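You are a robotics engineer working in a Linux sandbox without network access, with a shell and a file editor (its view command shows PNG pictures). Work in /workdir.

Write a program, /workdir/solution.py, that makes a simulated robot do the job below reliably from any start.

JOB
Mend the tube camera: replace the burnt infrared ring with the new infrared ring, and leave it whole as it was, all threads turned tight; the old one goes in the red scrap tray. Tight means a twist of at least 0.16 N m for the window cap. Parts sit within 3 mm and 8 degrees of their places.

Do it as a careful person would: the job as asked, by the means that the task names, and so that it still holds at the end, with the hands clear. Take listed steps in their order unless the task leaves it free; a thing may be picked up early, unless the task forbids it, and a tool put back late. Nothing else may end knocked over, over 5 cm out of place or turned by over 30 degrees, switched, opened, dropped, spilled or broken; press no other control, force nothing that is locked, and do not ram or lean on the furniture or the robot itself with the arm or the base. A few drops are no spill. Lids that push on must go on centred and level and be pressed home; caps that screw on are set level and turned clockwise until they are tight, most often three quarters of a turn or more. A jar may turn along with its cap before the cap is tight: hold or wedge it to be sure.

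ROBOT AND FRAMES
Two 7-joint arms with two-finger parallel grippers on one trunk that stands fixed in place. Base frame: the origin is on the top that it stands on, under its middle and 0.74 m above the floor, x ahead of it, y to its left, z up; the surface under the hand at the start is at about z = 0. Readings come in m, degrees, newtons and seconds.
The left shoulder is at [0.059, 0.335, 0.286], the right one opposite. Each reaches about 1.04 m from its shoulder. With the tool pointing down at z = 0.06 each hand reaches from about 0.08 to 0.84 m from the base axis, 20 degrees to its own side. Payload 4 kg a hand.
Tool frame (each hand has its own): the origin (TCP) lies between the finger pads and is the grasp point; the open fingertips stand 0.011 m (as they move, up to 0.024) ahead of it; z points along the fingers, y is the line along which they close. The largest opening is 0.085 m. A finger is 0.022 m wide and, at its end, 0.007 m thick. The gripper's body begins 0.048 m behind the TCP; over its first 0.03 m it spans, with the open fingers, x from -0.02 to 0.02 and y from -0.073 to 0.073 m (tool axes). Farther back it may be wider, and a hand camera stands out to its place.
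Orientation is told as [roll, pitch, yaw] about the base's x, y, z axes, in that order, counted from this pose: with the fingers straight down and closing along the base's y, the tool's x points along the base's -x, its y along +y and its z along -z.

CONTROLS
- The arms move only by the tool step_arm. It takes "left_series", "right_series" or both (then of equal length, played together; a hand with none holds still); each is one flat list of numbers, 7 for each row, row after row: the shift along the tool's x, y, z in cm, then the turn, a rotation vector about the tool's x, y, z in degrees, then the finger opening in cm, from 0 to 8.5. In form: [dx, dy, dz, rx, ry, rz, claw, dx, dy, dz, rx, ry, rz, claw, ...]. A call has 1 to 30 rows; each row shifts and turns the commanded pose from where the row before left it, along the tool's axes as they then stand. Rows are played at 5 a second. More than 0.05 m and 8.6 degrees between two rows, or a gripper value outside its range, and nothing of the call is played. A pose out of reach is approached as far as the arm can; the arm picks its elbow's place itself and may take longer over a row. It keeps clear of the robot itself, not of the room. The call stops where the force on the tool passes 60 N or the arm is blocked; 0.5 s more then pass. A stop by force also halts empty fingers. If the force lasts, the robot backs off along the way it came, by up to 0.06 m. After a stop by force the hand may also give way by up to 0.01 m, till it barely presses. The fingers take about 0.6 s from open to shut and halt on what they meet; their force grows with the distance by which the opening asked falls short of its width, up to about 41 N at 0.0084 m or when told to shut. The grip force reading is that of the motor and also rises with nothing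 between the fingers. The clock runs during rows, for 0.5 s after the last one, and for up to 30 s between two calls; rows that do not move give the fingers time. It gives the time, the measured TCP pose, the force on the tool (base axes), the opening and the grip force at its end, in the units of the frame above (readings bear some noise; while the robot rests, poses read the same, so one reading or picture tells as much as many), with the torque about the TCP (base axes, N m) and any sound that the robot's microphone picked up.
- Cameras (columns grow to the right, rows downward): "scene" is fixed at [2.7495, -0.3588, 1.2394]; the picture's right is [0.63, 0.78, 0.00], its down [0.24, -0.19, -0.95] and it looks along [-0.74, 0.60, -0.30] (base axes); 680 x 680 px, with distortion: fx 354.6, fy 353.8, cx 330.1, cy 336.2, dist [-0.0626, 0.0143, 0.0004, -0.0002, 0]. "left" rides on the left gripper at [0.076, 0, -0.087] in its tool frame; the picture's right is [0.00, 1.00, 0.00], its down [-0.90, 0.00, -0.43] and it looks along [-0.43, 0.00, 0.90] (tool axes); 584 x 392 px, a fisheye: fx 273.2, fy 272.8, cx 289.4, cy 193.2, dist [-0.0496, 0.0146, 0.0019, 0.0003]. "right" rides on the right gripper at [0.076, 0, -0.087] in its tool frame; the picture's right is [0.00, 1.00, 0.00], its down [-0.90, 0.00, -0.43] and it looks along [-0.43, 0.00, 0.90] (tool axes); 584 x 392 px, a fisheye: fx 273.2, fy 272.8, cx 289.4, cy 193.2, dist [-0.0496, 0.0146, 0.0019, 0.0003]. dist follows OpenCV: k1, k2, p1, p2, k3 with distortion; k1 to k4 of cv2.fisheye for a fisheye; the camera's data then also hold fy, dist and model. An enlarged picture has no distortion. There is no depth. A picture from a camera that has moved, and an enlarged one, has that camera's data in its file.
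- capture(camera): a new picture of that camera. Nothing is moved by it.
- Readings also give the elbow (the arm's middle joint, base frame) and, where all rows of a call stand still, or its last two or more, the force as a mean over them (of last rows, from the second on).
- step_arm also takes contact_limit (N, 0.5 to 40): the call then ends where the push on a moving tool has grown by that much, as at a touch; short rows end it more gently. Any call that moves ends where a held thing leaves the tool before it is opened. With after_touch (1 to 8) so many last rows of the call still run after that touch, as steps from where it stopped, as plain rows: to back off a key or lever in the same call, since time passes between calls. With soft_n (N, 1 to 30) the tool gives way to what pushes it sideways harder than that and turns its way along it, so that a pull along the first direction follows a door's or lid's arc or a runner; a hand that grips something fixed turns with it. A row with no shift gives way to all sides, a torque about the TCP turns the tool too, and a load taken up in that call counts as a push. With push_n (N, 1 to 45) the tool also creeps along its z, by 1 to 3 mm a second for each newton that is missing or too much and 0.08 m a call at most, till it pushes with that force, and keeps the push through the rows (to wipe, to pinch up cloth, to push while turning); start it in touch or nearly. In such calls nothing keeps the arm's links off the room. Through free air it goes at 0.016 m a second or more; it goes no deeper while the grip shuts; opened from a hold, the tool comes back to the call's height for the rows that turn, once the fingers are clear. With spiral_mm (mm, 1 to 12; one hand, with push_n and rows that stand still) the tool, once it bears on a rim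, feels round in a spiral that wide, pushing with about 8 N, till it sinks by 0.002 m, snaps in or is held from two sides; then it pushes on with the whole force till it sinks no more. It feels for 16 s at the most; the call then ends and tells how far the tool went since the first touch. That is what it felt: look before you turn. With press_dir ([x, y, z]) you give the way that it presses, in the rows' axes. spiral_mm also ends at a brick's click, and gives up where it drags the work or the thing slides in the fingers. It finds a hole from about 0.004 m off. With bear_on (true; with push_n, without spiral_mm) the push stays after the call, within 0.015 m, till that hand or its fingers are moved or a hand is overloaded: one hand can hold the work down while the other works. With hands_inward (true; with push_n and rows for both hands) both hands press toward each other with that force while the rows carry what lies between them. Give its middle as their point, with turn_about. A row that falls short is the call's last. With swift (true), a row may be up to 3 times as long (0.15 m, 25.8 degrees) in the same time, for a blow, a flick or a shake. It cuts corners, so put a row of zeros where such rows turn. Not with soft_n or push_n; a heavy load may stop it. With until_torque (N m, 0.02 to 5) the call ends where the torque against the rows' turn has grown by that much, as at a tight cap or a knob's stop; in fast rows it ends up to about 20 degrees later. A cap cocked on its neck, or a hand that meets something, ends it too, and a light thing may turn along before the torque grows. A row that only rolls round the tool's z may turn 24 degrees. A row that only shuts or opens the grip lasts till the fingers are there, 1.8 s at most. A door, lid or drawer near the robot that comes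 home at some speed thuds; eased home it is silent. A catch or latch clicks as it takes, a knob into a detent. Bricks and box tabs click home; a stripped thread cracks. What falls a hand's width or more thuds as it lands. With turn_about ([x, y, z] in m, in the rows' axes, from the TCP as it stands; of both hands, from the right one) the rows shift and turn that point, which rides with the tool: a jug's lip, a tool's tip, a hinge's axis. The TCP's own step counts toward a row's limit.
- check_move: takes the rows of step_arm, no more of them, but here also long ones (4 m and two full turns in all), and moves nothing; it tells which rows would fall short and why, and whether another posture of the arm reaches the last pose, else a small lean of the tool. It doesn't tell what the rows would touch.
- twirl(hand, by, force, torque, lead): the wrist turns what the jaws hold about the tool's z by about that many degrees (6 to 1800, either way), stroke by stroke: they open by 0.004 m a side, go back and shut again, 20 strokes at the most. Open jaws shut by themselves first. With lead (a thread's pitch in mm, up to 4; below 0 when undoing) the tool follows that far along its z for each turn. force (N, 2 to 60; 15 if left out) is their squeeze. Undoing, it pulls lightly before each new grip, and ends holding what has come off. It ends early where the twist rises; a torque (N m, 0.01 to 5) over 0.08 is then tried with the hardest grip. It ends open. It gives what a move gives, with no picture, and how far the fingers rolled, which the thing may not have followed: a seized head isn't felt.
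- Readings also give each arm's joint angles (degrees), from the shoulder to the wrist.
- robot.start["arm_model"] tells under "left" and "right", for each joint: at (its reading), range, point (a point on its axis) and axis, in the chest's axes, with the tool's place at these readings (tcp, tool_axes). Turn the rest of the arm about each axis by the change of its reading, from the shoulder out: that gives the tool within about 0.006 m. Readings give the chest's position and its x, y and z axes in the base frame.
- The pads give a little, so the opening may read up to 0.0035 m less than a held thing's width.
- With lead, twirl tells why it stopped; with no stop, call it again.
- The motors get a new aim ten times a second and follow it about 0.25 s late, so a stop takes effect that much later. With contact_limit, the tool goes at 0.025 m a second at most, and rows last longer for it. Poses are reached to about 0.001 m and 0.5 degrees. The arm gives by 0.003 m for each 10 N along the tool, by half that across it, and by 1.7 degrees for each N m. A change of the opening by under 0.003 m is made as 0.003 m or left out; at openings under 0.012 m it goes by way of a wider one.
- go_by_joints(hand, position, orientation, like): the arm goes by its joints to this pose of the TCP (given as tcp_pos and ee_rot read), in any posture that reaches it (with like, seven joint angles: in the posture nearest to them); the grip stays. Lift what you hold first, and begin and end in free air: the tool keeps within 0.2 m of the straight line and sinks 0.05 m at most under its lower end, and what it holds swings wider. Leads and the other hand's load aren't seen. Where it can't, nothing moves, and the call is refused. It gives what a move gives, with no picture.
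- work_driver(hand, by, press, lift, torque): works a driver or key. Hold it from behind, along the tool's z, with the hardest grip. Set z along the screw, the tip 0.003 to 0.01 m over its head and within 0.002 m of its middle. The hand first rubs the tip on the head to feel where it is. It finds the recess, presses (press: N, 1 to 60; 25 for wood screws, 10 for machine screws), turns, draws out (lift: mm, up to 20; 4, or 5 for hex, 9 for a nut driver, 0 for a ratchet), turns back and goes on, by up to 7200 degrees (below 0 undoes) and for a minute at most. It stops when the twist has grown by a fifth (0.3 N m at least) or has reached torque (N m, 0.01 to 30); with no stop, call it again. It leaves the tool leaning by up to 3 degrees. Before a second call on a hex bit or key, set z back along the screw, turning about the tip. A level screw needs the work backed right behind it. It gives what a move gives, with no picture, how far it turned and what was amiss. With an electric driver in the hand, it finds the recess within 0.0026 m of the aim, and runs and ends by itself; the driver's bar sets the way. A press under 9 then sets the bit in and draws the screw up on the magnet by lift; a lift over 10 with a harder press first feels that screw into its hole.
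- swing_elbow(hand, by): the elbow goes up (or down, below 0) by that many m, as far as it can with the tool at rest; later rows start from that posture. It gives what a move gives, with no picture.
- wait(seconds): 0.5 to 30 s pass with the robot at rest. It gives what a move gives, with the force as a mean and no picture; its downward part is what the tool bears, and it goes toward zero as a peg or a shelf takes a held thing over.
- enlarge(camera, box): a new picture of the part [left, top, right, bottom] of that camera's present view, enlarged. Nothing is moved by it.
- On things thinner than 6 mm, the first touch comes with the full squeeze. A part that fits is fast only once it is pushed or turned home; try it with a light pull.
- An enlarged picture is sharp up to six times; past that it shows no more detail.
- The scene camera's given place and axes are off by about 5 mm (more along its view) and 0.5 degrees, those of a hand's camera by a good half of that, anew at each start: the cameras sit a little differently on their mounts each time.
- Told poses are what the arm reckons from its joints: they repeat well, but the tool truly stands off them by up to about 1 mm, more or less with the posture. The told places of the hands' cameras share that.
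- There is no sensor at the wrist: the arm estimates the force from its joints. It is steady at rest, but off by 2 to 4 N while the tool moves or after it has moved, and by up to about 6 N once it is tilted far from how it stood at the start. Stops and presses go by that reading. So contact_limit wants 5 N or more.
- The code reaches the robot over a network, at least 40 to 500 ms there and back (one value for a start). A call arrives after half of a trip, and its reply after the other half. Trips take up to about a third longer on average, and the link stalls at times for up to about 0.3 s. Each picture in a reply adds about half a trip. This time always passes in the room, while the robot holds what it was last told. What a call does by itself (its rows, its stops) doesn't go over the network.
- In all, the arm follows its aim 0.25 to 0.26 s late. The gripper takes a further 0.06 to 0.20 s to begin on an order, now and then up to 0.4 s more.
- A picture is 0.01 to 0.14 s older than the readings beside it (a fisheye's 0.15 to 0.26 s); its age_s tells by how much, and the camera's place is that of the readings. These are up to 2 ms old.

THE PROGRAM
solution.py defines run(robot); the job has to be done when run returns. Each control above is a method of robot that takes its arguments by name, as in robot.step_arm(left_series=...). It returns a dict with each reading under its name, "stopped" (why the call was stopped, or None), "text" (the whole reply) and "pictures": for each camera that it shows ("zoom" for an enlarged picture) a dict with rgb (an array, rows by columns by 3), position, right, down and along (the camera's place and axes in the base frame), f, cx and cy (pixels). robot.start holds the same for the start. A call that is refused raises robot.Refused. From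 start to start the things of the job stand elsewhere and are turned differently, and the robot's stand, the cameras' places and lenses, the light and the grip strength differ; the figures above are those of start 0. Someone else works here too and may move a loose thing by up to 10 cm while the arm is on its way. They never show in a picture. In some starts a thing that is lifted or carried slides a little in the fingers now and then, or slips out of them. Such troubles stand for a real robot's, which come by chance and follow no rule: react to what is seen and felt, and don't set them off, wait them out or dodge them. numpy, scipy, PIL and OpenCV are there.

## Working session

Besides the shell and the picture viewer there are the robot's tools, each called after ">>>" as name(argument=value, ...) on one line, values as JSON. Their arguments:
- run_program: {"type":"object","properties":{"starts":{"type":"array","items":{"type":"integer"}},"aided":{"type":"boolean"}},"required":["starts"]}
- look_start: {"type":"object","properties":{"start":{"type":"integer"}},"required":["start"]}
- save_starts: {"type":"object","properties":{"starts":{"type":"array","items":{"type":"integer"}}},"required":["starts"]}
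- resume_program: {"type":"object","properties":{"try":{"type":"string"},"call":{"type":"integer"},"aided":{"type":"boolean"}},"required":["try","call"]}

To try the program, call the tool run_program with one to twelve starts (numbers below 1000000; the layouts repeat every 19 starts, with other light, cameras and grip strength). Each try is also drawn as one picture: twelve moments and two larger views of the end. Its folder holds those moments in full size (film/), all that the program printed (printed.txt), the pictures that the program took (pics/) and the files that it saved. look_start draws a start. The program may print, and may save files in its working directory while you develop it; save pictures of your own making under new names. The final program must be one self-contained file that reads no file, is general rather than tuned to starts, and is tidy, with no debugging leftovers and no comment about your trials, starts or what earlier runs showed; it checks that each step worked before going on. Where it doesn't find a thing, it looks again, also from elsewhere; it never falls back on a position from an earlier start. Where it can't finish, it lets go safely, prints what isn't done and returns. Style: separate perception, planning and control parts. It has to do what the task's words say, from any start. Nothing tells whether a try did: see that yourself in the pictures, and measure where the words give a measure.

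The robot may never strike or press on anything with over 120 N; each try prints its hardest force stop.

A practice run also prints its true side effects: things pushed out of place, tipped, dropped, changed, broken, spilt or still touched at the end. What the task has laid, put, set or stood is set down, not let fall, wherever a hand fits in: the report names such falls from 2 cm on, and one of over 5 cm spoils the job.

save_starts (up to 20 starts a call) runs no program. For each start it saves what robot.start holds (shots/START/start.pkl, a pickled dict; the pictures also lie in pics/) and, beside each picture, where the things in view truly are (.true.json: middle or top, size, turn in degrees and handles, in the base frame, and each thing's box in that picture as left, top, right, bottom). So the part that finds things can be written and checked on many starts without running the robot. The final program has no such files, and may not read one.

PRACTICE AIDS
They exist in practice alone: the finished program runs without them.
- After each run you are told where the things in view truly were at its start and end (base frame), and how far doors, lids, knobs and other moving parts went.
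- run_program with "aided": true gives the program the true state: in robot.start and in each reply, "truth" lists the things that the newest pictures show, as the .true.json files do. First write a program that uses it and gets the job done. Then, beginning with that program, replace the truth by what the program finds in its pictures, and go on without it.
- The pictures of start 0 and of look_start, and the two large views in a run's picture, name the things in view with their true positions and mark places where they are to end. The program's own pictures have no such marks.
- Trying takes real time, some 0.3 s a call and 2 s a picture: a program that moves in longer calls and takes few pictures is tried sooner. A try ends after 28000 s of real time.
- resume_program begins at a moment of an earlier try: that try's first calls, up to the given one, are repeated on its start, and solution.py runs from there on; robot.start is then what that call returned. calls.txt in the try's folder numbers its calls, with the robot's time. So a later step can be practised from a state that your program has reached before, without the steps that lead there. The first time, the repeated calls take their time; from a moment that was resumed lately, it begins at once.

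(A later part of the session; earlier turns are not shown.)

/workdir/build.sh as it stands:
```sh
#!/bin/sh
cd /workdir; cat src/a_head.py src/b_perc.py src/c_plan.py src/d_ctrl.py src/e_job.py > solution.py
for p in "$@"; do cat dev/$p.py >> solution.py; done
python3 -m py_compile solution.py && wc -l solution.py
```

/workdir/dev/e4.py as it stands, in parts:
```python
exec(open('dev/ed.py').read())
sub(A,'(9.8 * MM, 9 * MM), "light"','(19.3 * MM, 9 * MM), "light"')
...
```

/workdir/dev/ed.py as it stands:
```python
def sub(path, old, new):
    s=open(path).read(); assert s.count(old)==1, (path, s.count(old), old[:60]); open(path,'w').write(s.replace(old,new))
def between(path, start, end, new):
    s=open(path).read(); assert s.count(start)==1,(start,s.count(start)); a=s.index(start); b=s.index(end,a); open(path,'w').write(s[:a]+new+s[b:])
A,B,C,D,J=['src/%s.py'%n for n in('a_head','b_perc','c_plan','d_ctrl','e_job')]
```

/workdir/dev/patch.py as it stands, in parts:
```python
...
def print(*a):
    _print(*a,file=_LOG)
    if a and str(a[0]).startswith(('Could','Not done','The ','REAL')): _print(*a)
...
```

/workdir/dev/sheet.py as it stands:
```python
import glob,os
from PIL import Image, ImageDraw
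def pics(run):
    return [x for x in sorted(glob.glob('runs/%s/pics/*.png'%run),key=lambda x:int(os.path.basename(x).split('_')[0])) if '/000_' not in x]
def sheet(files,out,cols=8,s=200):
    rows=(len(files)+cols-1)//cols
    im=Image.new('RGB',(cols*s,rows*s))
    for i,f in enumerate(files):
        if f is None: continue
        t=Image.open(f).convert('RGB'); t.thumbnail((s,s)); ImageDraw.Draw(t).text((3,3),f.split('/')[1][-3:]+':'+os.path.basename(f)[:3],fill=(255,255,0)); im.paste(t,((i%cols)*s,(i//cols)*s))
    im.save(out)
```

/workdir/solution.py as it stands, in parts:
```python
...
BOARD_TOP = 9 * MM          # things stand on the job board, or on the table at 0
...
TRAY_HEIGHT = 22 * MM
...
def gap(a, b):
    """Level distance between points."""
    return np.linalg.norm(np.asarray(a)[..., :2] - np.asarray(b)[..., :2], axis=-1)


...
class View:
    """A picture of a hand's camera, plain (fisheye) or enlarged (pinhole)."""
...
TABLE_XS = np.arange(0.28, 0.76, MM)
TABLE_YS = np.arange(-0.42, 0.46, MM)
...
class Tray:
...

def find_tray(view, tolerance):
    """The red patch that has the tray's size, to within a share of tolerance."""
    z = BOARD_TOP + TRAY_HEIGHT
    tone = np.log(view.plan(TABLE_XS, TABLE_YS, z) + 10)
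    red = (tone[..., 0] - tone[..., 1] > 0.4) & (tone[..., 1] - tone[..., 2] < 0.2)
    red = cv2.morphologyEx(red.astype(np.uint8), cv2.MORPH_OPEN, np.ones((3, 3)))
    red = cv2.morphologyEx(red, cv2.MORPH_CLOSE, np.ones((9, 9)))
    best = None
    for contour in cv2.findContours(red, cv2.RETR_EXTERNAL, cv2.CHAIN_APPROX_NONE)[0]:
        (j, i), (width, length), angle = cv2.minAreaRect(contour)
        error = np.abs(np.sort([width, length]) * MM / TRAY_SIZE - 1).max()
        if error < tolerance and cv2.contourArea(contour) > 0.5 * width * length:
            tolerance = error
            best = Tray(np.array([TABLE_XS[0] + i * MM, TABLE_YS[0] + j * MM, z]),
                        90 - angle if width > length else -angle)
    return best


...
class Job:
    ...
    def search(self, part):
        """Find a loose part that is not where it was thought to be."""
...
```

>>> run_program(starts=[5700,5701,5702,5703,5704,5705,5706,5707,5708,5709], aided=false)

```text
start 5700: the program ran to its end; ended at 589 s after 271 calls; force stops 0; side effects: none; picture: runs/034_start5700/film.png
truly, at the start (base frame, m): tube camera middle [0.441, 0.063, 0.067], turned 104.0 degrees; new infrared ring middle [0.613, 0.021, 0.015], turned 139.0 degrees; window cap middle [0.441, 0.063, 0.111], turned 104.0 degrees; sun shade middle [0.441, 0.063, 0.111], turned 104.0 degrees; red scrap tray top [0.654, 0.136, 0.013], turned 82.0 degrees; grey job board middle [0.516, -0.016, 0.005], turned 89.0 degrees; tube camera leaflet middle [0.21, -0.014, 0.133], turned 95.0 degrees; red scrap tray middle [0.655, 0.136, 0.02], turned 82.0 degrees
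truly, at the end (base frame, m): tube camera middle [0.442, 0.059, 0.067], turned 101.0 degrees; new infrared ring middle [0.442, 0.058, 0.103], turned 131.0 degrees; lamp diffuser middle [0.442, 0.059, 0.113], turned 102.0 degrees; lens collar middle [0.442, 0.059, 0.123], turned 105.0 degrees; window cap middle [0.442, 0.059, 0.111], turned -79.0 degrees; sun shade middle [0.442, 0.059, 0.111], turned 100.0 degrees; burnt infrared ring middle [0.665, 0.137, 0.017], turned 53.0 degrees; red scrap tray top [0.661, 0.137, 0.012], turned 82.0 degrees; grey job board middle [0.515, -0.015, 0.005], turned 89.0 degrees; tube camera leaflet middle [0.21, -0.014, 0.133], turned 95.0 degrees; red scrap tray middle [0.662, 0.137, 0.019], turned 82.0 degrees
The tube camera is mended and the burnt ring lies in the scrap tray.

start 5701: the program ran to its end; ended at 632 s after 266 calls; force stops 0; side effects: none; picture: runs/034_start5701/film.png
truly, at the start (base frame, m): tube camera middle [0.506, -0.079, 0.067], turned 61.0 degrees; new infrared ring middle [0.404, -0.021, 0.015], turned 22.0 degrees; window cap middle [0.506, -0.079, 0.111], turned 61.0 degrees; sun shade middle [0.506, -0.079, 0.111], turned 61.0 degrees; red scrap tray top [0.536, 0.099, 0.013], turned -96.0 degrees; red scrap tray middle [0.536, 0.099, 0.02], turned -96.0 degrees; tube camera leaflet middle [0.205, -0.012, 0.133], turned 89.0 degrees; grey job board middle [0.516, -0.025, 0.005], turned 88.0 degrees
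truly, at the end (base frame, m): tube camera middle [0.506, -0.085, 0.067], turned 56.0 degrees; new infrared ring middle [0.506, -0.085, 0.103], turned 27.0 degrees; lamp diffuser middle [0.507, -0.084, 0.113], turned 57.0 degrees; lens collar middle [0.506, -0.084, 0.123], turned 55.0 degrees; window cap middle [0.506, -0.085, 0.111], turned -123.0 degrees; sun shade middle [0.506, -0.085, 0.111], turned 61.0 degrees; burnt infrared ring middle [0.536, 0.099, 0.019], turned 7.0 degrees; red scrap tray top [0.536, 0.101, 0.013], turned -96.0 degrees; grey job board middle [0.516, -0.024, 0.005], turned 88.0 degrees; red scrap tray middle [0.536, 0.101, 0.02], turned -96.0 degrees; tube camera leaflet middle [0.205, -0.012, 0.133], turned 89.0 degrees; orange t-shirt middle [0.189, -0.519, 0.046], its own corners (two of the hem, then the upper outer ends) [[0.145, -0.618, 0.002], [0.164, -0.585, 0.001], [0.229, -0.616, 0.03], [0.214, -0.616, 0.004]], the middle of its top edge [0.21, -0.46, 0.078], 12% lying open
The tube camera is mended and the burnt ring lies in the scrap tray.

start 5702: the program ran to its end; ended at 602 s after 271 calls; force stops 0; side effects: none; picture: runs/034_start5702/film.png
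truly, at the start (base frame, m): tube camera middle [0.468, -0.016, 0.067], turned 51.0 degrees; new infrared ring middle [0.651, 0.057, 0.015], turned -6.0 degrees; window cap middle [0.468, -0.016, 0.111], turned 51.0 degrees; sun shade middle [0.468, -0.016, 0.111], turned 51.0 degrees; red scrap tray top [0.547, 0.116, 0.013], turned 91.0 degrees; grey job board middle [0.519, -0.112, 0.005], turned 91.0 degrees; red scrap tray middle [0.547, 0.116, 0.02], turned 91.0 degrees; tube camera leaflet middle [0.219, -0.067, 0.133], turned 85.0 degrees
truly, at the end (base frame, m): tube camera middle [0.466, -0.021, 0.067], turned 57.0 degrees; new infrared ring middle [0.466, -0.021, 0.103], turned -33.0 degrees; lamp diffuser middle [0.466, -0.021, 0.113], turned 57.0 degrees; lens collar middle [0.466, -0.021, 0.123], turned 59.0 degrees; window cap middle [0.466, -0.021, 0.111], turned -124.0 degrees; sun shade middle [0.466, -0.021, 0.111], turned 54.0 degrees; burnt infrared ring middle [0.546, 0.117, 0.019], turned 16.0 degrees; red scrap tray top [0.546, 0.117, 0.013], turned 91.0 degrees; grey job board middle [0.519, -0.111, 0.005], turned 91.0 degrees; tube camera leaflet middle [0.219, -0.067, 0.133], turned 85.0 degrees; red scrap tray middle [0.546, 0.117, 0.02], turned 91.0 degrees
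The tube camera is mended and the burnt ring lies in the scrap tray.

start 5703: the program ran to its end; ended at 673 s after 269 calls; force stops 0; side effects: none; picture: runs/034_start5703/film.png
truly, at the start (base frame, m): tube camera middle [0.552, -0.048, 0.067], turned 38.0 degrees; new infrared ring middle [0.536, 0.107, 0.015], turned 73.0 degrees; window cap middle [0.552, -0.048, 0.111], turned 38.0 degrees; sun shade middle [0.552, -0.048, 0.111], turned 38.0 degrees; red scrap tray top [0.545, 0.198, 0.013], turned 90.0 degrees; red scrap tray middle [0.545, 0.198, 0.02], turned 90.0 degrees; tube camera leaflet middle [0.218, -0.02, 0.133], turned 90.0 degrees; grey job board middle [0.515, -0.03, 0.005], turned 90.0 degrees
truly, at the end (base frame, m): tube camera middle [0.553, -0.053, 0.067], turned 34.0 degrees; new infrared ring middle [0.553, -0.053, 0.103], turned 91.0 degrees; lamp diffuser middle [0.553, -0.052, 0.113], turned 31.0 degrees; lens collar middle [0.553, -0.053, 0.123], turned 43.0 degrees; window cap middle [0.553, -0.053, 0.111], turned 92.0 degrees; sun shade middle [0.553, -0.053, 0.111], turned 35.0 degrees; burnt infrared ring middle [0.546, 0.199, 0.019], turned -6.0 degrees; red scrap tray top [0.545, 0.199, 0.013], turned 90.0 degrees; grey job board middle [0.515, -0.029, 0.005], turned 90.0 degrees; red scrap tray middle [0.545, 0.199, 0.02], turned 90.0 degrees; tube camera leaflet middle [0.218, -0.02, 0.133], turned 90.0 degrees
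The tube camera is mended and the burnt ring lies in the scrap tray.

start 5704: the program ran to its end; ended at 672 s after 265 calls; force stops 0; side effects: none; picture: runs/034_start5704/film.png
truly, at the start (base frame, m): tube camera middle [0.491, -0.067, 0.067], turned 98.0 degrees; new infrared ring middle [0.483, 0.079, 0.015], turned -149.0 degrees; window cap middle [0.491, -0.067, 0.111], turned 98.0 degrees; sun shade middle [0.491, -0.067, 0.111], turned 98.0 degrees; red scrap tray top [0.52, 0.184, 0.013], turned 90.0 degrees; red scrap tray middle [0.52, 0.184, 0.02], turned 90.0 degrees; tube camera leaflet middle [0.196, -0.015, 0.133], turned 93.0 degrees; grey job board middle [0.491, -0.045, 0.005], turned 90.0 degrees
truly, at the end (base frame, m): tube camera middle [0.491, -0.072, 0.067], turned 101.0 degrees; new infrared ring middle [0.49, -0.072, 0.103], turned -109.0 degrees; lamp diffuser middle [0.49, -0.073, 0.113], turned 101.0 degrees; lens collar middle [0.491, -0.072, 0.123], turned 106.0 degrees; window cap middle [0.491, -0.072, 0.111], turned -79.0 degrees; sun shade middle [0.491, -0.072, 0.111], turned 98.0 degrees; burnt infrared ring middle [0.522, 0.184, 0.019], turned 60.0 degrees; red scrap tray top [0.52, 0.185, 0.013], turned 90.0 degrees; grey job board middle [0.491, -0.043, 0.005], turned 90.0 degrees; tube camera leaflet middle [0.196, -0.015, 0.133], turned 93.0 degrees; red scrap tray middle [0.52, 0.185, 0.02], turned 90.0 degrees
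The tube camera is mended and the burnt ring lies in the scrap tray.

start 5705: the program ran to its end; ended at 596 s after 267 calls; force stops 0; side effects: none; picture: runs/034_start5705/film.png
truly, at the start (base frame, m): tube camera middle [0.528, -0.066, 0.067], turned 120.0 degrees; new infrared ring middle [0.614, 0.114, 0.015], turned 47.0 degrees; window cap middle [0.528, -0.066, 0.111], turned 120.0 degrees; sun shade middle [0.528, -0.066, 0.111], turned 120.0 degrees; red scrap tray top [0.589, 0.225, 0.013], turned -78.0 degrees; tube camera leaflet middle [0.202, -0.016, 0.133], turned 103.0 degrees; red scrap tray middle [0.589, 0.225, 0.02], turned -78.0 degrees; grey job board middle [0.515, 0.011, 0.005], turned 93.0 degrees
truly, at the end (base frame, m): tube camera middle [0.529, -0.072, 0.067], turned 124.0 degrees; new infrared ring middle [0.529, -0.072, 0.103], turned 34.0 degrees; lamp diffuser middle [0.528, -0.073, 0.113], turned 124.0 degrees; lens collar middle [0.528, -0.072, 0.123], turned 127.0 degrees; window cap middle [0.529, -0.072, 0.111], turned -57.0 degrees; sun shade middle [0.529, -0.072, 0.111], turned 121.0 degrees; burnt infrared ring middle [0.59, 0.226, 0.019], turned 92.0 degrees; red scrap tray top [0.589, 0.227, 0.013], turned -78.0 degrees; grey job board middle [0.514, 0.013, 0.005], turned 93.0 degrees; tube camera leaflet middle [0.202, -0.016, 0.133], turned 103.0 degrees; red scrap tray middle [0.589, 0.227, 0.02], turned -78.0 degrees
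The tube camera is mended and the burnt ring lies in the scrap tray.

start 5706: the program ran to its end; ended at 705 s after 291 calls; force stops 0; side effects: none; picture: runs/034_start5706/film.png
truly, at the start (base frame, m): tube camera middle [0.463, 0.05, 0.067], turned 107.0 degrees; new infrared ring middle [0.563, 0.079, 0.015], turned 145.0 degrees; window cap middle [0.463, 0.05, 0.111], turned 107.0 degrees; sun shade middle [0.463, 0.05, 0.111], turned 107.0 degrees; red scrap tray top [0.583, 0.195, 0.013], turned -106.0 degrees; tube camera leaflet middle [0.211, 0.021, 0.133], turned 79.0 degrees; grey job board middle [0.507, -0.026, 0.005], turned 89.0 degrees; red scrap tray middle [0.583, 0.195, 0.02], turned -106.0 degrees
truly, at the end (base frame, m): tube camera middle [0.467, 0.044, 0.067], turned 102.0 degrees; new infrared ring middle [0.467, 0.044, 0.103], turned -18.0 degrees; lamp diffuser middle [0.468, 0.045, 0.113], turned 109.0 degrees; lens collar middle [0.468, 0.045, 0.123], turned -166.0 degrees; window cap middle [0.467, 0.044, 0.111], turned 175.0 degrees; sun shade middle [0.467, 0.044, 0.111], turned 103.0 degrees; burnt infrared ring middle [0.583, 0.196, 0.019], turned 43.0 degrees; red scrap tray top [0.583, 0.196, 0.013], turned -106.0 degrees; grey job board middle [0.507, -0.025, 0.005], turned 89.0 degrees; tube camera leaflet middle [0.211, 0.021, 0.133], turned 79.0 degrees; red scrap tray middle [0.583, 0.196, 0.02], turned -106.0 degrees
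The tube camera is mended and the burnt ring lies in the scrap tray.

start 5707: the program ran to its end; ended at 672 s after 293 calls; force stops 0; side effects: none; picture: runs/034_start5707/film.png
truly, at the start (base frame, m): tube camera middle [0.602, -0.066, 0.067], turned 89.0 degrees; new infrared ring middle [0.521, 0.126, 0.015], turned 28.0 degrees; window cap middle [0.602, -0.066, 0.111], turned 89.0 degrees; sun shade middle [0.602, -0.066, 0.111], turned 89.0 degrees; red scrap tray top [0.44, -0.018, 0.013], turned -165.0 degrees; tube camera leaflet middle [0.203, 0.029, 0.133], turned 86.0 degrees; grey job board middle [0.534, -0.034, 0.005], turned 91.0 degrees; red scrap tray middle [0.44, -0.018, 0.02], turned -165.0 degrees
truly, at the end (base frame, m): tube camera middle [0.602, -0.069, 0.067], turned 88.0 degrees; new infrared ring middle [0.603, -0.07, 0.103], turned 29.0 degrees; lens collar middle [0.602, -0.069, 0.123], turned 97.0 degrees; window cap middle [0.602, -0.069, 0.111], turned -90.0 degrees; sun shade middle [0.602, -0.069, 0.111], turned 89.0 degrees; burnt infrared ring middle [0.439, -0.018, 0.019], turned -31.0 degrees; red scrap tray top [0.44, -0.017, 0.013], turned -165.0 degrees; grey job board middle [0.534, -0.033, 0.005], turned 91.0 degrees; red scrap tray middle [0.44, -0.017, 0.02], turned -165.0 degrees; tube camera leaflet middle [0.203, 0.029, 0.133], turned 86.0 degrees
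The tube camera is mended and the burnt ring lies in the scrap tray.

start 5708: the program ran to its end; ended at 604 s after 280 calls; force stops 0; side effects: none; picture: runs/034_start5708/film.png
truly, at the start (base frame, m): tube camera middle [0.498, -0.057, 0.067], turned 104.0 degrees; new infrared ring middle [0.649, 0.025, 0.015], turned 134.0 degrees; window cap middle [0.498, -0.057, 0.111], turned 104.0 degrees; sun shade middle [0.498, -0.057, 0.111], turned 104.0 degrees; red scrap tray top [0.489, 0.08, 0.013], turned -28.0 degrees; tube camera leaflet middle [0.229, 0.016, 0.133], turned 74.0 degrees; red scrap tray middle [0.489, 0.08, 0.02], turned -28.0 degrees; grey job board middle [0.537, -0.008, 0.005], turned 90.0 degrees
truly, at the end (base frame, m): tube camera middle [0.495, -0.064, 0.067], turned 102.0 degrees; new infrared ring middle [0.495, -0.063, 0.103], turned 132.0 degrees; lamp diffuser middle [0.495, -0.063, 0.113], turned 102.0 degrees; lens collar middle [0.495, -0.063, 0.123], turned 100.0 degrees; window cap middle [0.495, -0.064, 0.111], turned -78.0 degrees; sun shade middle [0.495, -0.064, 0.111], turned 103.0 degrees; burnt infrared ring middle [0.493, 0.088, 0.019], turned 122.0 degrees; red scrap tray top [0.489, 0.081, 0.013], turned -28.0 degrees; grey job board middle [0.537, -0.007, 0.005], turned 90.0 degrees; red scrap tray middle [0.489, 0.081, 0.02], turned -28.0 degrees; tube camera leaflet middle [0.229, 0.016, 0.133], turned 74.0 degrees; orange t-shirt middle [0.189, -0.519, 0.046], its own corners (two of the hem, then the upper outer ends) [[0.145, -0.618, 0.002], [0.164, -0.585, 0.001], [0.229, -0.616, 0.03], [0.214, -0.616, 0.004]], the middle of its top edge [0.21, -0.46, 0.078], 12%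 lying open
The tube camera is mended and the burnt ring lies in the scrap tray.

start 5709: the program ran to its end; ended at 677 s after 276 calls; force stops 0; side effects: none; picture: runs/034_start5709/film.png
truly, at the start (base frame, m): tube camera middle [0.51, -0.062, 0.067], turned 121.0 degrees; new infrared ring middle [0.453, 0.062, 0.015], turned -151.0 degrees; window cap middle [0.51, -0.062, 0.111], turned 121.0 degrees; sun shade middle [0.51, -0.062, 0.111], turned 121.0 degrees; red scrap tray top [0.636, 0.095, 0.013], turned -149.0 degrees; tube camera leaflet middle [0.266, 0.017, 0.133], turned 85.0 degrees; grey job board middle [0.54, 0.0, 0.005], turned 90.0 degrees; red scrap tray middle [0.636, 0.095, 0.02], turned -149.0 degrees
truly, at the end (base frame, m): tube camera middle [0.51, -0.067, 0.067], turned 124.0 degrees; new infrared ring middle [0.51, -0.067, 0.103], turned -145.0 degrees; lamp diffuser middle [0.51, -0.066, 0.113], turned 124.0 degrees; lens collar middle [0.511, -0.067, 0.123], turned 136.0 degrees; window cap middle [0.51, -0.067, 0.111], turned -56.0 degrees; sun shade middle [0.51, -0.067, 0.111], turned 123.0 degrees; burnt infrared ring middle [0.633, 0.102, 0.019], turned 25.0 degrees; red scrap tray top [0.635, 0.096, 0.013], turned -149.0 degrees; grey job board middle [0.54, 0.001, 0.005], turned 90.0 degrees; tube camera leaflet middle [0.266, 0.017, 0.133], turned 85.0 degrees; red scrap tray middle [0.635, 0.096, 0.02], turned -149.0 degrees
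The tube camera is mended and the burnt ring lies in the scrap tray.
```

```bash
cd /workdir && for r in runs/034_start*; do echo $r cap $(grep -c capture $r/calls.txt) enl $(grep -c enlarge $r/calls.txt) twirl $(grep -c twirl $r/calls.txt) $(grep -v '^The tube camera is mended' $r/printed.txt | head -2); done
python3 - <<'EOF'
exec(open('dev/sheet.py').read())
sheet(pics('034_start5706'),'pics/v5706.png',10,135)
a=pics('034_start5700'); b=pics('034_start5707')
print(len(a),len(b))
sheet(a[-26:-14]+b[-20:-8],'pics/v5700.png',6,220)
EOF
```

```text
runs/034_start5700 cap 5 enl 42 twirl 4
runs/034_start5701 cap 4 enl 40 twirl 4
runs/034_start5702 cap 4 enl 40 twirl 4
runs/034_start5703 cap 4 enl 41 twirl 4
runs/034_start5704 cap 4 enl 40 twirl 4
runs/034_start5705 cap 4 enl 40 twirl 4
runs/034_start5706 cap 4 enl 42 twirl 5
runs/034_start5707 cap 4 enl 45 twirl 4
runs/034_start5708 cap 6 enl 40 twirl 4
runs/034_start5709 cap 7 enl 40 twirl 4
47 49
```

View /workdir/pics/v5706.png

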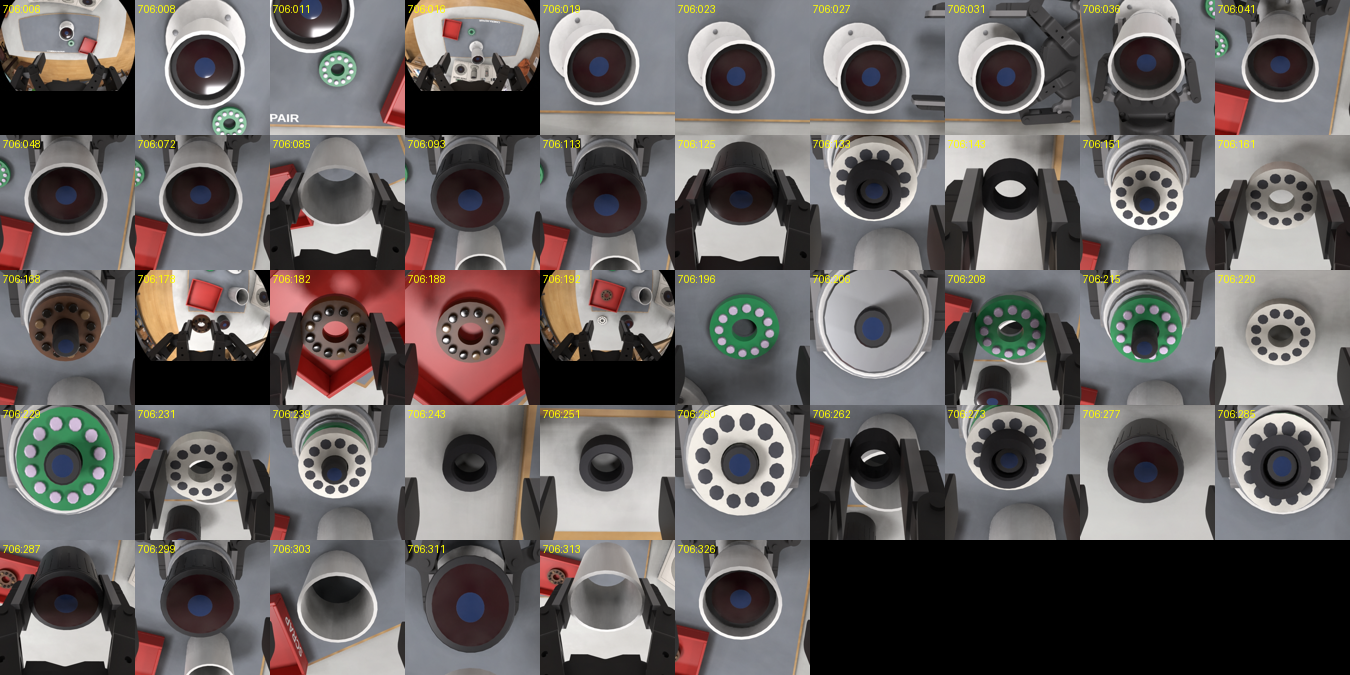

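View /workdir/pics/v5700.png

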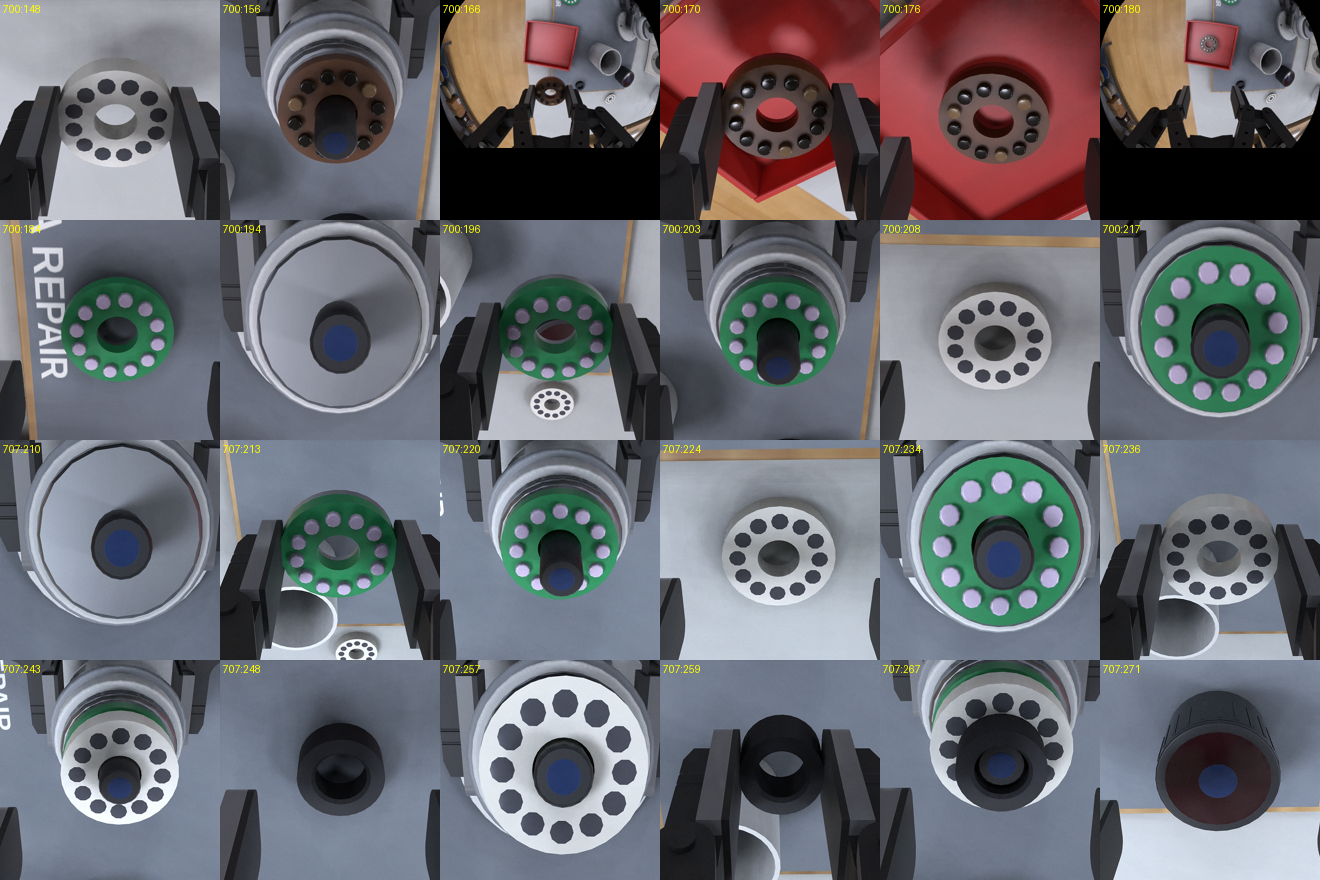

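```bash
cd /workdir && python3 - <<'EOF'
exec(open('dev/sheet.py').read())
f=[]
for r in ('034_start5708','034_start5709'):
    f+=[x for x in pics(r) if x.endswith('_left.png')][2:]
print(f)
sheet(f,'pics/v5708.png',3,440)
EOF
```

```text
['runs/034_start5708/pics/163_left.png', 'runs/034_start5708/pics/167_left.png', 'runs/034_start5708/pics/170_left.png', 'runs/034_start5708/pics/184_left.png', 'runs/034_start5709/pics/164_left.png', 'runs/034_start5709/pics/167_left.png', 'runs/034_start5709/pics/172_left.png', 'runs/034_start5709/pics/175_left.png', 'runs/034_start5709/pics/189_left.png']
```

View /workdir/pics/v5708.png

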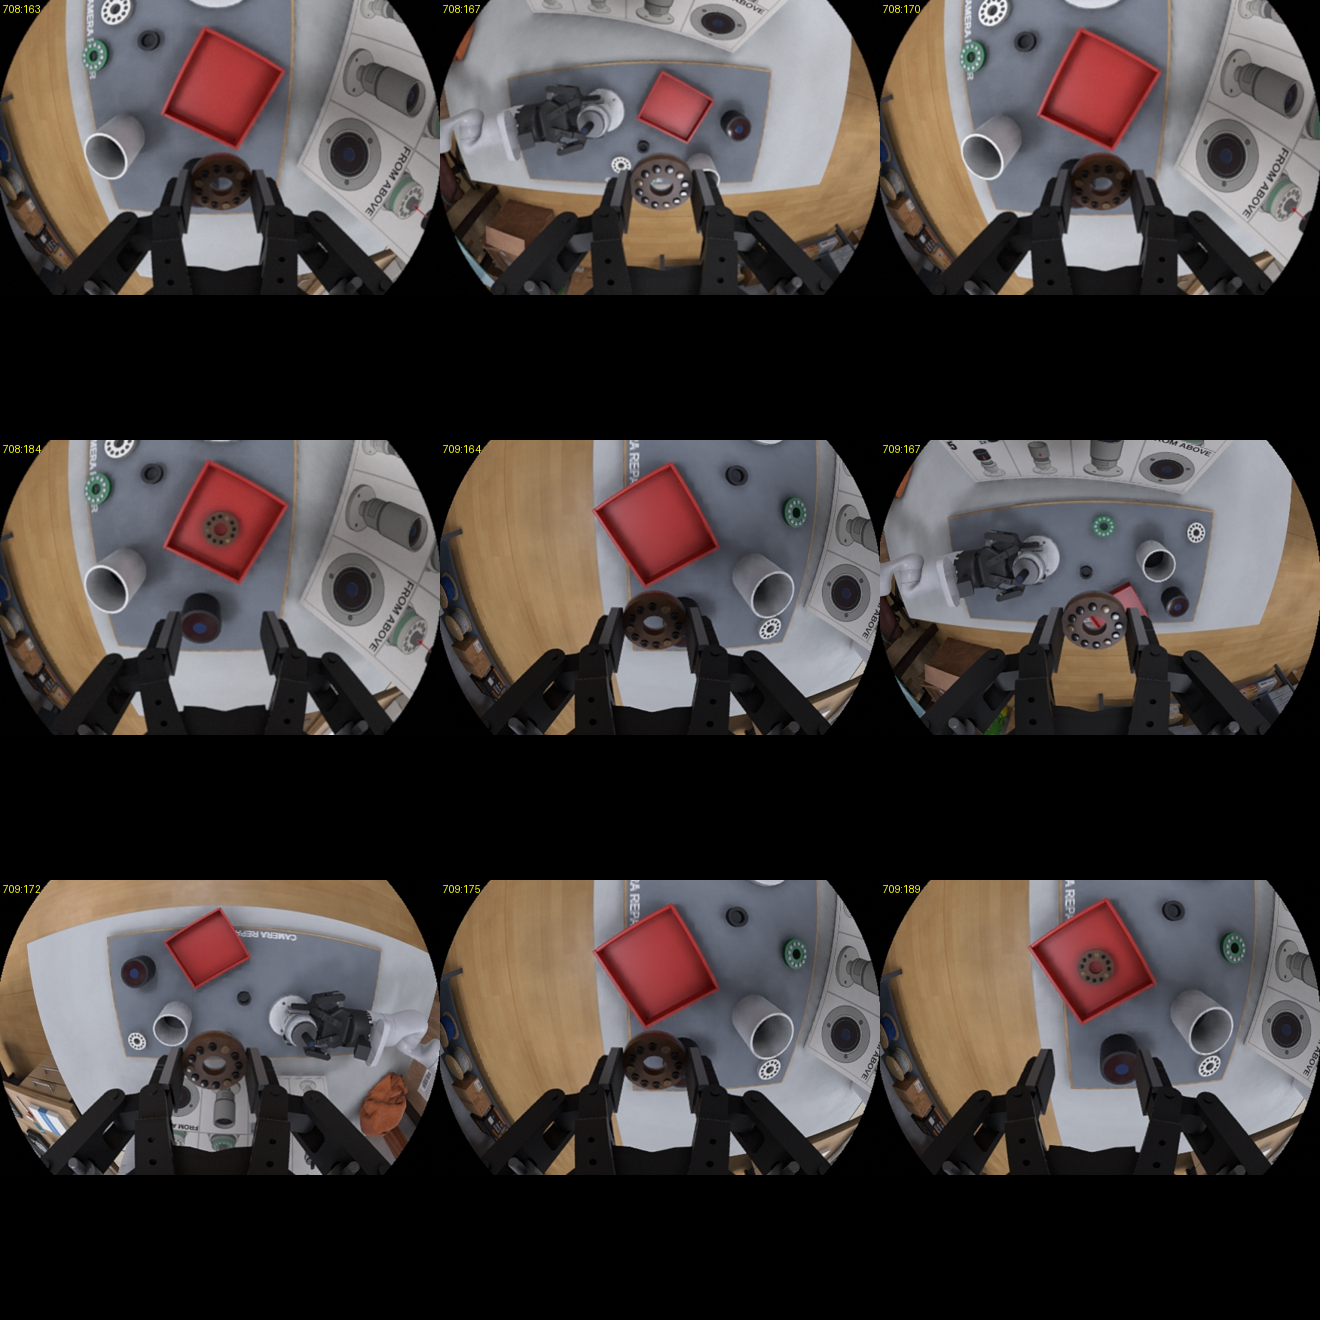

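```bash
cd /workdir && cat > dev/tray_chk.py <<'EOF'
import json,sys,glob,os,numpy as np,cv2
from PIL import Image
sys.path.insert(0,'.')
import solution as S
def load(f):
    d=json.load(open(f.replace('.png','.json'))); d['rgb']=np.array(Image.open(f).convert('RGB')); return d
if __name__=='__main__':
    out=[]
    for f in ['runs/034_start5708/pics/163_left.png','runs/034_start5708/pics/170_left.png','runs/034_start5709/pics/164_left.png','runs/034_start5709/pics/175_left.png']:
        v=S.View(load(f)); print(f,S.find_tray(v,0.2),S.find_tray(v,0.6), v.eye)
        plan=v.plan(S.TABLE_XS,S.TABLE_YS,S.BOARD_TOP+S.TRAY_HEIGHT)
        tone=np.log(plan+10)
        red=(tone[...,0]-tone[...,1]>0.4)&(tone[...,1]-tone[...,2]<0.2)
        red=cv2.morphologyEx(red.astype(np.uint8),cv2.MORPH_OPEN,np.ones((3,3)))
        red=cv2.morphologyEx(red,cv2.MORPH_CLOSE,np.ones((9,9)))
        im=plan.copy(); im[red>0]=0.5*im[red>0]+np.array([0,127,0])
        out.append(im[90:460,400:720].astype(np.uint8))
    Image.fromarray(np.hstack(out)).save('pics/traymask.png')
EOF
python3 dev/tray_chk.py
```

```text
runs/034_start5708/pics/163_left.png None Tray(middle=array([0.49293079, 0.09237024, 0.031     ]), turn=61.92751121520996) [0.4911 0.0424 0.2461]
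runs/034_start5708/pics/170_left.png Tray(middle=array([0.49149478, 0.09030276, 0.031     ]), turn=61.92751121520996) Tray(middle=array([0.49149478, 0.09030276, 0.031     ]), turn=61.92751121520996) [0.486  0.0423 0.246 ]
runs/034_start5709/pics/164_left.png None Tray(middle=array([0.63160419, 0.1051416 , 0.031     ]), turn=-59.281097412109375) [0.636  0.0615 0.247 ]
runs/034_start5709/pics/175_left.png Tray(middle=array([0.63274008, 0.1024386 , 0.031     ]), turn=-59.34933090209961) Tray(middle=array([0.63274008, 0.1024386 , 0.031     ]), turn=-59.34933090209961) [0.6354 0.0591 0.2473]
```

View /workdir/pics/traymask.png

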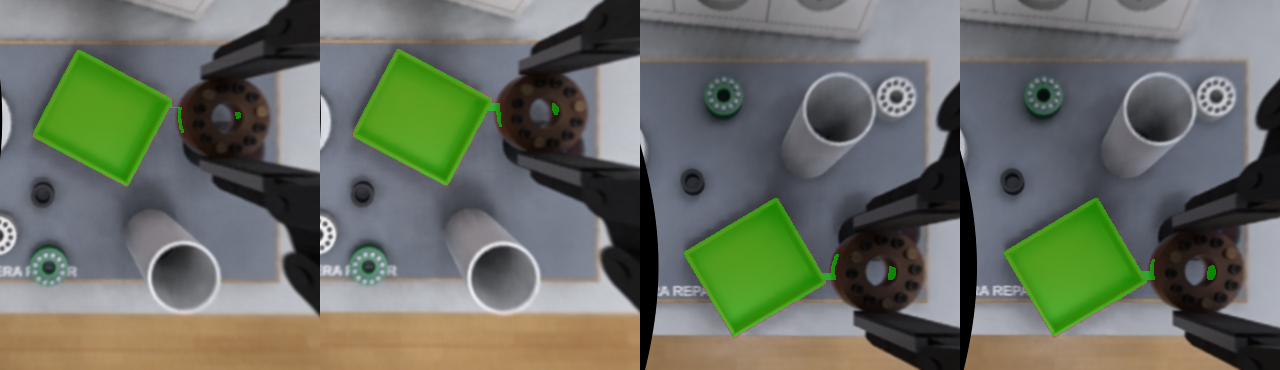

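```bash
cd /workdir && cat > dev/tray_eval.py <<'EOF'
import json,sys,glob,os,re,numpy as np,cv2
sys.path.insert(0,'.'); sys.path.insert(0,'dev')
import solution as S
from tray_chk import load
from multiprocessing import Pool
MM=S.MM
truth={}
for n in range(19):
    for f in glob.glob('shots/%d/**/*.true.json'%n,recursive=True):
        t=json.load(open(f)); t=t if isinstance(t,list) else t.get('things',t)
        for e in (t if isinstance(t,list) else t.values()):
            if 'scrap tray' in str(e.get('name','')): truth[n]=np.array(e.get('middle') or e.get('top'))
def new(view,tolerance,k):
    z = S.BOARD_TOP + S.TRAY_HEIGHT
    tone = np.log(view.plan(S.TABLE_XS, S.TABLE_YS, z) + 10)
    red = (tone[..., 0] - tone[..., 1] > 0.4) & (tone[..., 1] - tone[..., 2] < 0.2)
    red = cv2.morphologyEx(red.astype(np.uint8), cv2.MORPH_OPEN, np.ones((3, 3)))
    red = cv2.morphologyEx(red, cv2.MORPH_CLOSE, np.ones((9, 9)))
    cv2.drawContours(red, cv2.findContours(red, cv2.RETR_EXTERNAL, cv2.CHAIN_APPROX_NONE)[0], -1, 1, cv2.FILLED)
    red = cv2.morphologyEx(red, cv2.MORPH_OPEN, cv2.getStructuringElement(cv2.MORPH_ELLIPSE,(k,k)))
    best = None
    for contour in cv2.findContours(red, cv2.RETR_EXTERNAL, cv2.CHAIN_APPROX_NONE)[0]:
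        (j, i), (width, length), angle = cv2.minAreaRect(contour)
        error = np.abs(np.sort([width, length]) * MM / S.TRAY_SIZE - 1).max()
        if error < tolerance and cv2.contourArea(contour) > 0.5 * width * length:
            tolerance = error
            best = S.Tray(np.array([S.TABLE_XS[0] + i * MM, S.TABLE_YS[0] + j * MM, z]), 90 - angle if width > length else -angle)
    return best
def one(f):
    n=int(re.search(r'start(\d+)',f).group(1))%19
    v=S.View(load(f)); near=v.eye[2]<0.3
    tol=0.2 if near else 0.3
    r=[S.find_tray(v,tol)]+[new(v,tol,k) for k in (15,21)]
    return f,near,[np.nan if t is None else S.gap(t.middle,truth[n])/MM for t in r]
if __name__=='__main__':
    print(len(truth))
    fs=[f for f in sorted(glob.glob('runs/0[23][0-9]_start*/pics/*_left.png')) if '/000_' not in f and int(f[5:8])>=22]
    with Pool(4) as p: R=p.map(one,fs)
    for near in (True,False):
        a=np.array([r[2] for r in R if r[1]==near]); print('near' if near else 'far',len(a),'missed',np.isnan(a).sum(0),'median',np.nanmedian(a,0).round(1),'>6mm',(a>6).sum(0),'>15',(a>15).sum(0))
    for f,near,e in R:
        e=np.array(e)
        if np.isnan(e).any()!=np.isnan(e).all() or (not np.isnan(e).any() and np.ptp(e)>3) or (near and np.isnan(e).all()): print(f[5:],near,e.round(1))
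EOF
timeout 550 python3 dev/tray_eval.py 2>&1 | tail -50
```

```text
19
multiprocessing.pool.RemoteTraceback: 
"""
Traceback (most recent call last):
  File "/workdir/dev/tray_eval.py", line 34, in one
    return f,near,[np.nan if t is None else S.gap(t.middle,truth[n])/MM for t in r]
                                            ~~~~~^^^^^^^^^^^^^^^^^^^
  File "/workdir/solution.py", line 89, in gap
    return np.linalg.norm(np.asarray(a)[..., :2] - np.asarray(b)[..., :2], axis=-1)
                                                   ~~~~~~~~~~~~~^^^^^^^^^
IndexError: too many indices for array: array is 0-dimensional, but 1 were indexed
"""

The above exception was the direct cause of the following exception:

Traceback (most recent call last):
  File "/workdir/dev/tray_eval.py", line 38, in <module>
    with Pool(4) as p: R=p.map(one,fs)
                         ~~~~~^^^^^^^^
IndexError: too many indices for array: array is 0-dimensional, but 1 were indexed
```

```bash
cd /workdir && python3 - <<'EOF'
import json,glob
f=glob.glob('shots/0/**/*.true.json',recursive=True)[0]
t=json.load(open(f)); t=t if isinstance(t,list) else t.get('things',t)
print([e for e in t if 'tray' in str(e)])
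EOF
```

```text
[{'name': 'red scrap tray', 'top': [0.654, 0.136, 0.013], 'size': [0.092, 0.102], 'yaw': 82.0}, {'name': 'red scrap tray', 'centre': [0.655, 0.136, 0.02], 'size': [0.1, 0.11, 0.022], 'yaw': 82.0, 'tilt': 8, 'foot_top_z': [0.0, 0.039], 'box': [173, 423, 193, 440]}]
```

```bash
cd /workdir && sed -i "s/e.get('middle') or e.get('top')/e.get('centre') or e.get('top')/" dev/tray_eval.py && timeout 570 python3 dev/tray_eval.py 2>&1 | tail -50
```

```text
19
near 154 missed [8 5 5] median [3.  2.8 2.8] >6mm [17  8  7] >15 [0 0 0]
far 163 missed [1 1 1] median [5.1 5.2 5.2] >6mm [63 62 64] >15 [0 0 0]
023_start47/pics/164_left.png True [nan 2.4 2.4]
024_start48/pics/281_left.png True [12.1  nan  nan]
024_start48/pics/283_left.png True [nan nan nan]
024_start48/pics/285_left.png True [nan nan nan]
024_start48/pics/288_left.png True [nan nan nan]
024_start48/pics/290_left.png True [nan nan nan]
026_start217/pics/163_left.png True [7.6 1.5 1.4]
026_start218/pics/163_left.png True [6.8 2.4 2.2]
026_start225/pics/167_left.png True [nan 3.2 3.1]
027_start225/pics/166_left.png True [10.2  3.4  2.9]
028_start225/pics/167_left.png True [10.7  2.9  2.9]
029_start3808/pics/162_left.png True [3.5 0.1 0.3]
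029_start3809/pics/166_left.png True [11.8  6.2  5.2]
029_start3815/pics/164_left.png True [6.7 2.3 1.1]
030_start3816/pics/192_left.png True [8.4 2.4 2.4]
034_start5708/pics/163_left.png True [nan 2.6 2.6]
034_start5708/pics/170_left.png True [10.6  2.9  2.8]
034_start5709/pics/164_left.png True [nan 0.9 1. ]
034_start5709/pics/175_left.png True [8.1 1.2 0.7]
```

```bash
cd /workdir && python3 - <<'EOF'
exec(open('dev/sheet.py').read())
sheet(['runs/024_start48/pics/%d_left.png'%n for n in (281,283,290)],'pics/v48.png',3,400)
EOF
tail -3 runs/024_start48/printed.txt | cut -c1-250
```

```text
0.22 the twist at the wrist rose to the torque asked for ['fingers rolled: -2.0'] [0.09, 0.12, 0.03] [([0.546, -0.067, 0.067], 96.0, [0.009, 0.125]), ([0.546, -0.067, 0.111], -74.0, [0.089, 0.132])]
0.27 None ['fingers rolled: -20.0'] [0.2, 0.04, 0.05] [([0.546, -0.067, 0.067], 96.0, [0.009, 0.125]), ([0.546, -0.067, 0.111], -54.0, [0.089, 0.132])]
0.35 None ['fingers rolled: -20.0'] [0.16, -0.05, 0.0] [([0.546, -0.067, 0.067], 96.0, [0.009, 0.125]), ([0.546, -0.067, 0.111], -34.0, [0.089, 0.132])]
```

View /workdir/pics/v48.png

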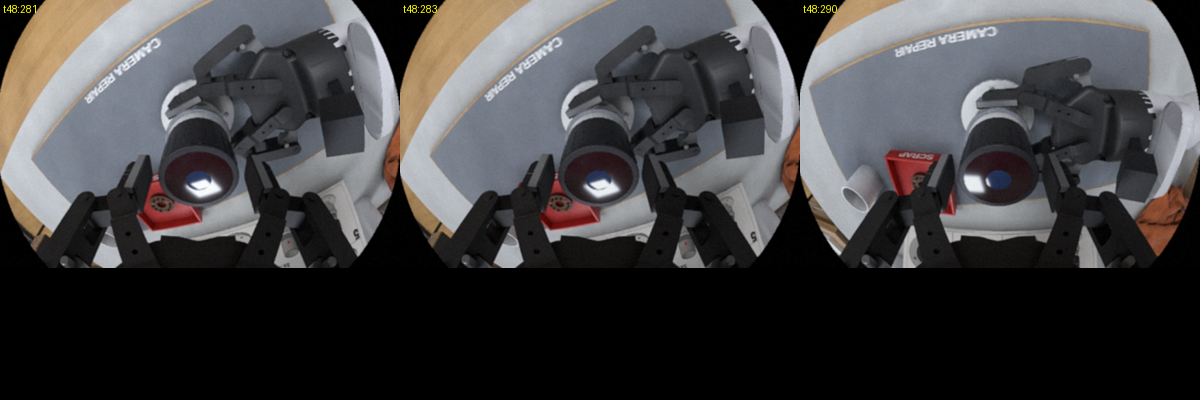

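```bash
cd /workdir && python3 - <<'EOF'
exec(open('dev/ed.py').read())
sub(B,'''def find_tray(view, tolerance):
    """The red patch that has the tray's size, to within a share of tolerance."""
    z = BOARD_TOP + TRAY_HEIGHT
    tone = np.log(view.plan(TABLE_XS, TABLE_YS, z) + 10)
    red = (tone[..., 0] - tone[..., 1] > 0.4) & (tone[..., 1] - tone[..., 2] < 0.2)
    red = cv2.morphologyEx(red.astype(np.uint8), cv2.MORPH_OPEN, np.ones((3, 3)))
    red = cv2.morphologyEx(red, cv2.MORPH_CLOSE, np.ones((9, 9)))
    best = None
    for contour in cv2.findContours(red, cv2.RETR_EXTERNAL, cv2.CHAIN_APPROX_NONE)[0]:
''','''def outlines(mask):
    return cv2.findContours(mask, cv2.RETR_EXTERNAL, cv2.CHAIN_APPROX_NONE)[0]


def red_patches(plan):
    """The outlines of a map's red patches, with their holes filled and thin reddish fringes cut off."""
    tone = np.log(plan + 10)
    red = (tone[..., 0] - tone[..., 1] > 0.4) & (tone[..., 1] - tone[..., 2] < 0.2)
    red = cv2.morphologyEx(red.astype(np.uint8), cv2.MORPH_OPEN, np.ones((3, 3)))
    red = cv2.morphologyEx(red, cv2.MORPH_CLOSE, np.ones((9, 9)))
    cv2.drawContours(red, outlines(red), -1, 1, cv2.FILLED)
    return outlines(cv2.morphologyEx(red, cv2.MORPH_OPEN, cv2.getStructuringElement(cv2.MORPH_ELLIPSE, (21, 21))))


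def find_tray(view, tolerance):
    """The red patch that has the tray's size, to within a share of tolerance."""
    z = BOARD_TOP + TRAY_HEIGHT
    best = None
    for contour in red_patches(view.plan(TABLE_XS, TABLE_YS, z)):
''')
EOF
./build.sh && cp solution.py final_v4.py && timeout 500 python3 dev/tray_eval.py 2>&1 | tail -9; python3 -m pyflakes solution.py 2>&1 | head; awk 'length>120' solution.py | wc -l
```

```text
1318 solution.py
19
near 154 missed [5 5 5] median [2.8 2.8 2.8] >6mm [7 8 7] >15 [0 0 0]
far 163 missed [1 1 1] median [5.2 5.2 5.2] >6mm [64 62 64] >15 [0 0 0]
024_start48/pics/281_left.png True [nan nan nan]
024_start48/pics/283_left.png True [nan nan nan]
024_start48/pics/285_left.png True [nan nan nan]
024_start48/pics/288_left.png True [nan nan nan]
024_start48/pics/290_left.png True [nan nan nan]
python3.13: No module named pyflakes
0
```

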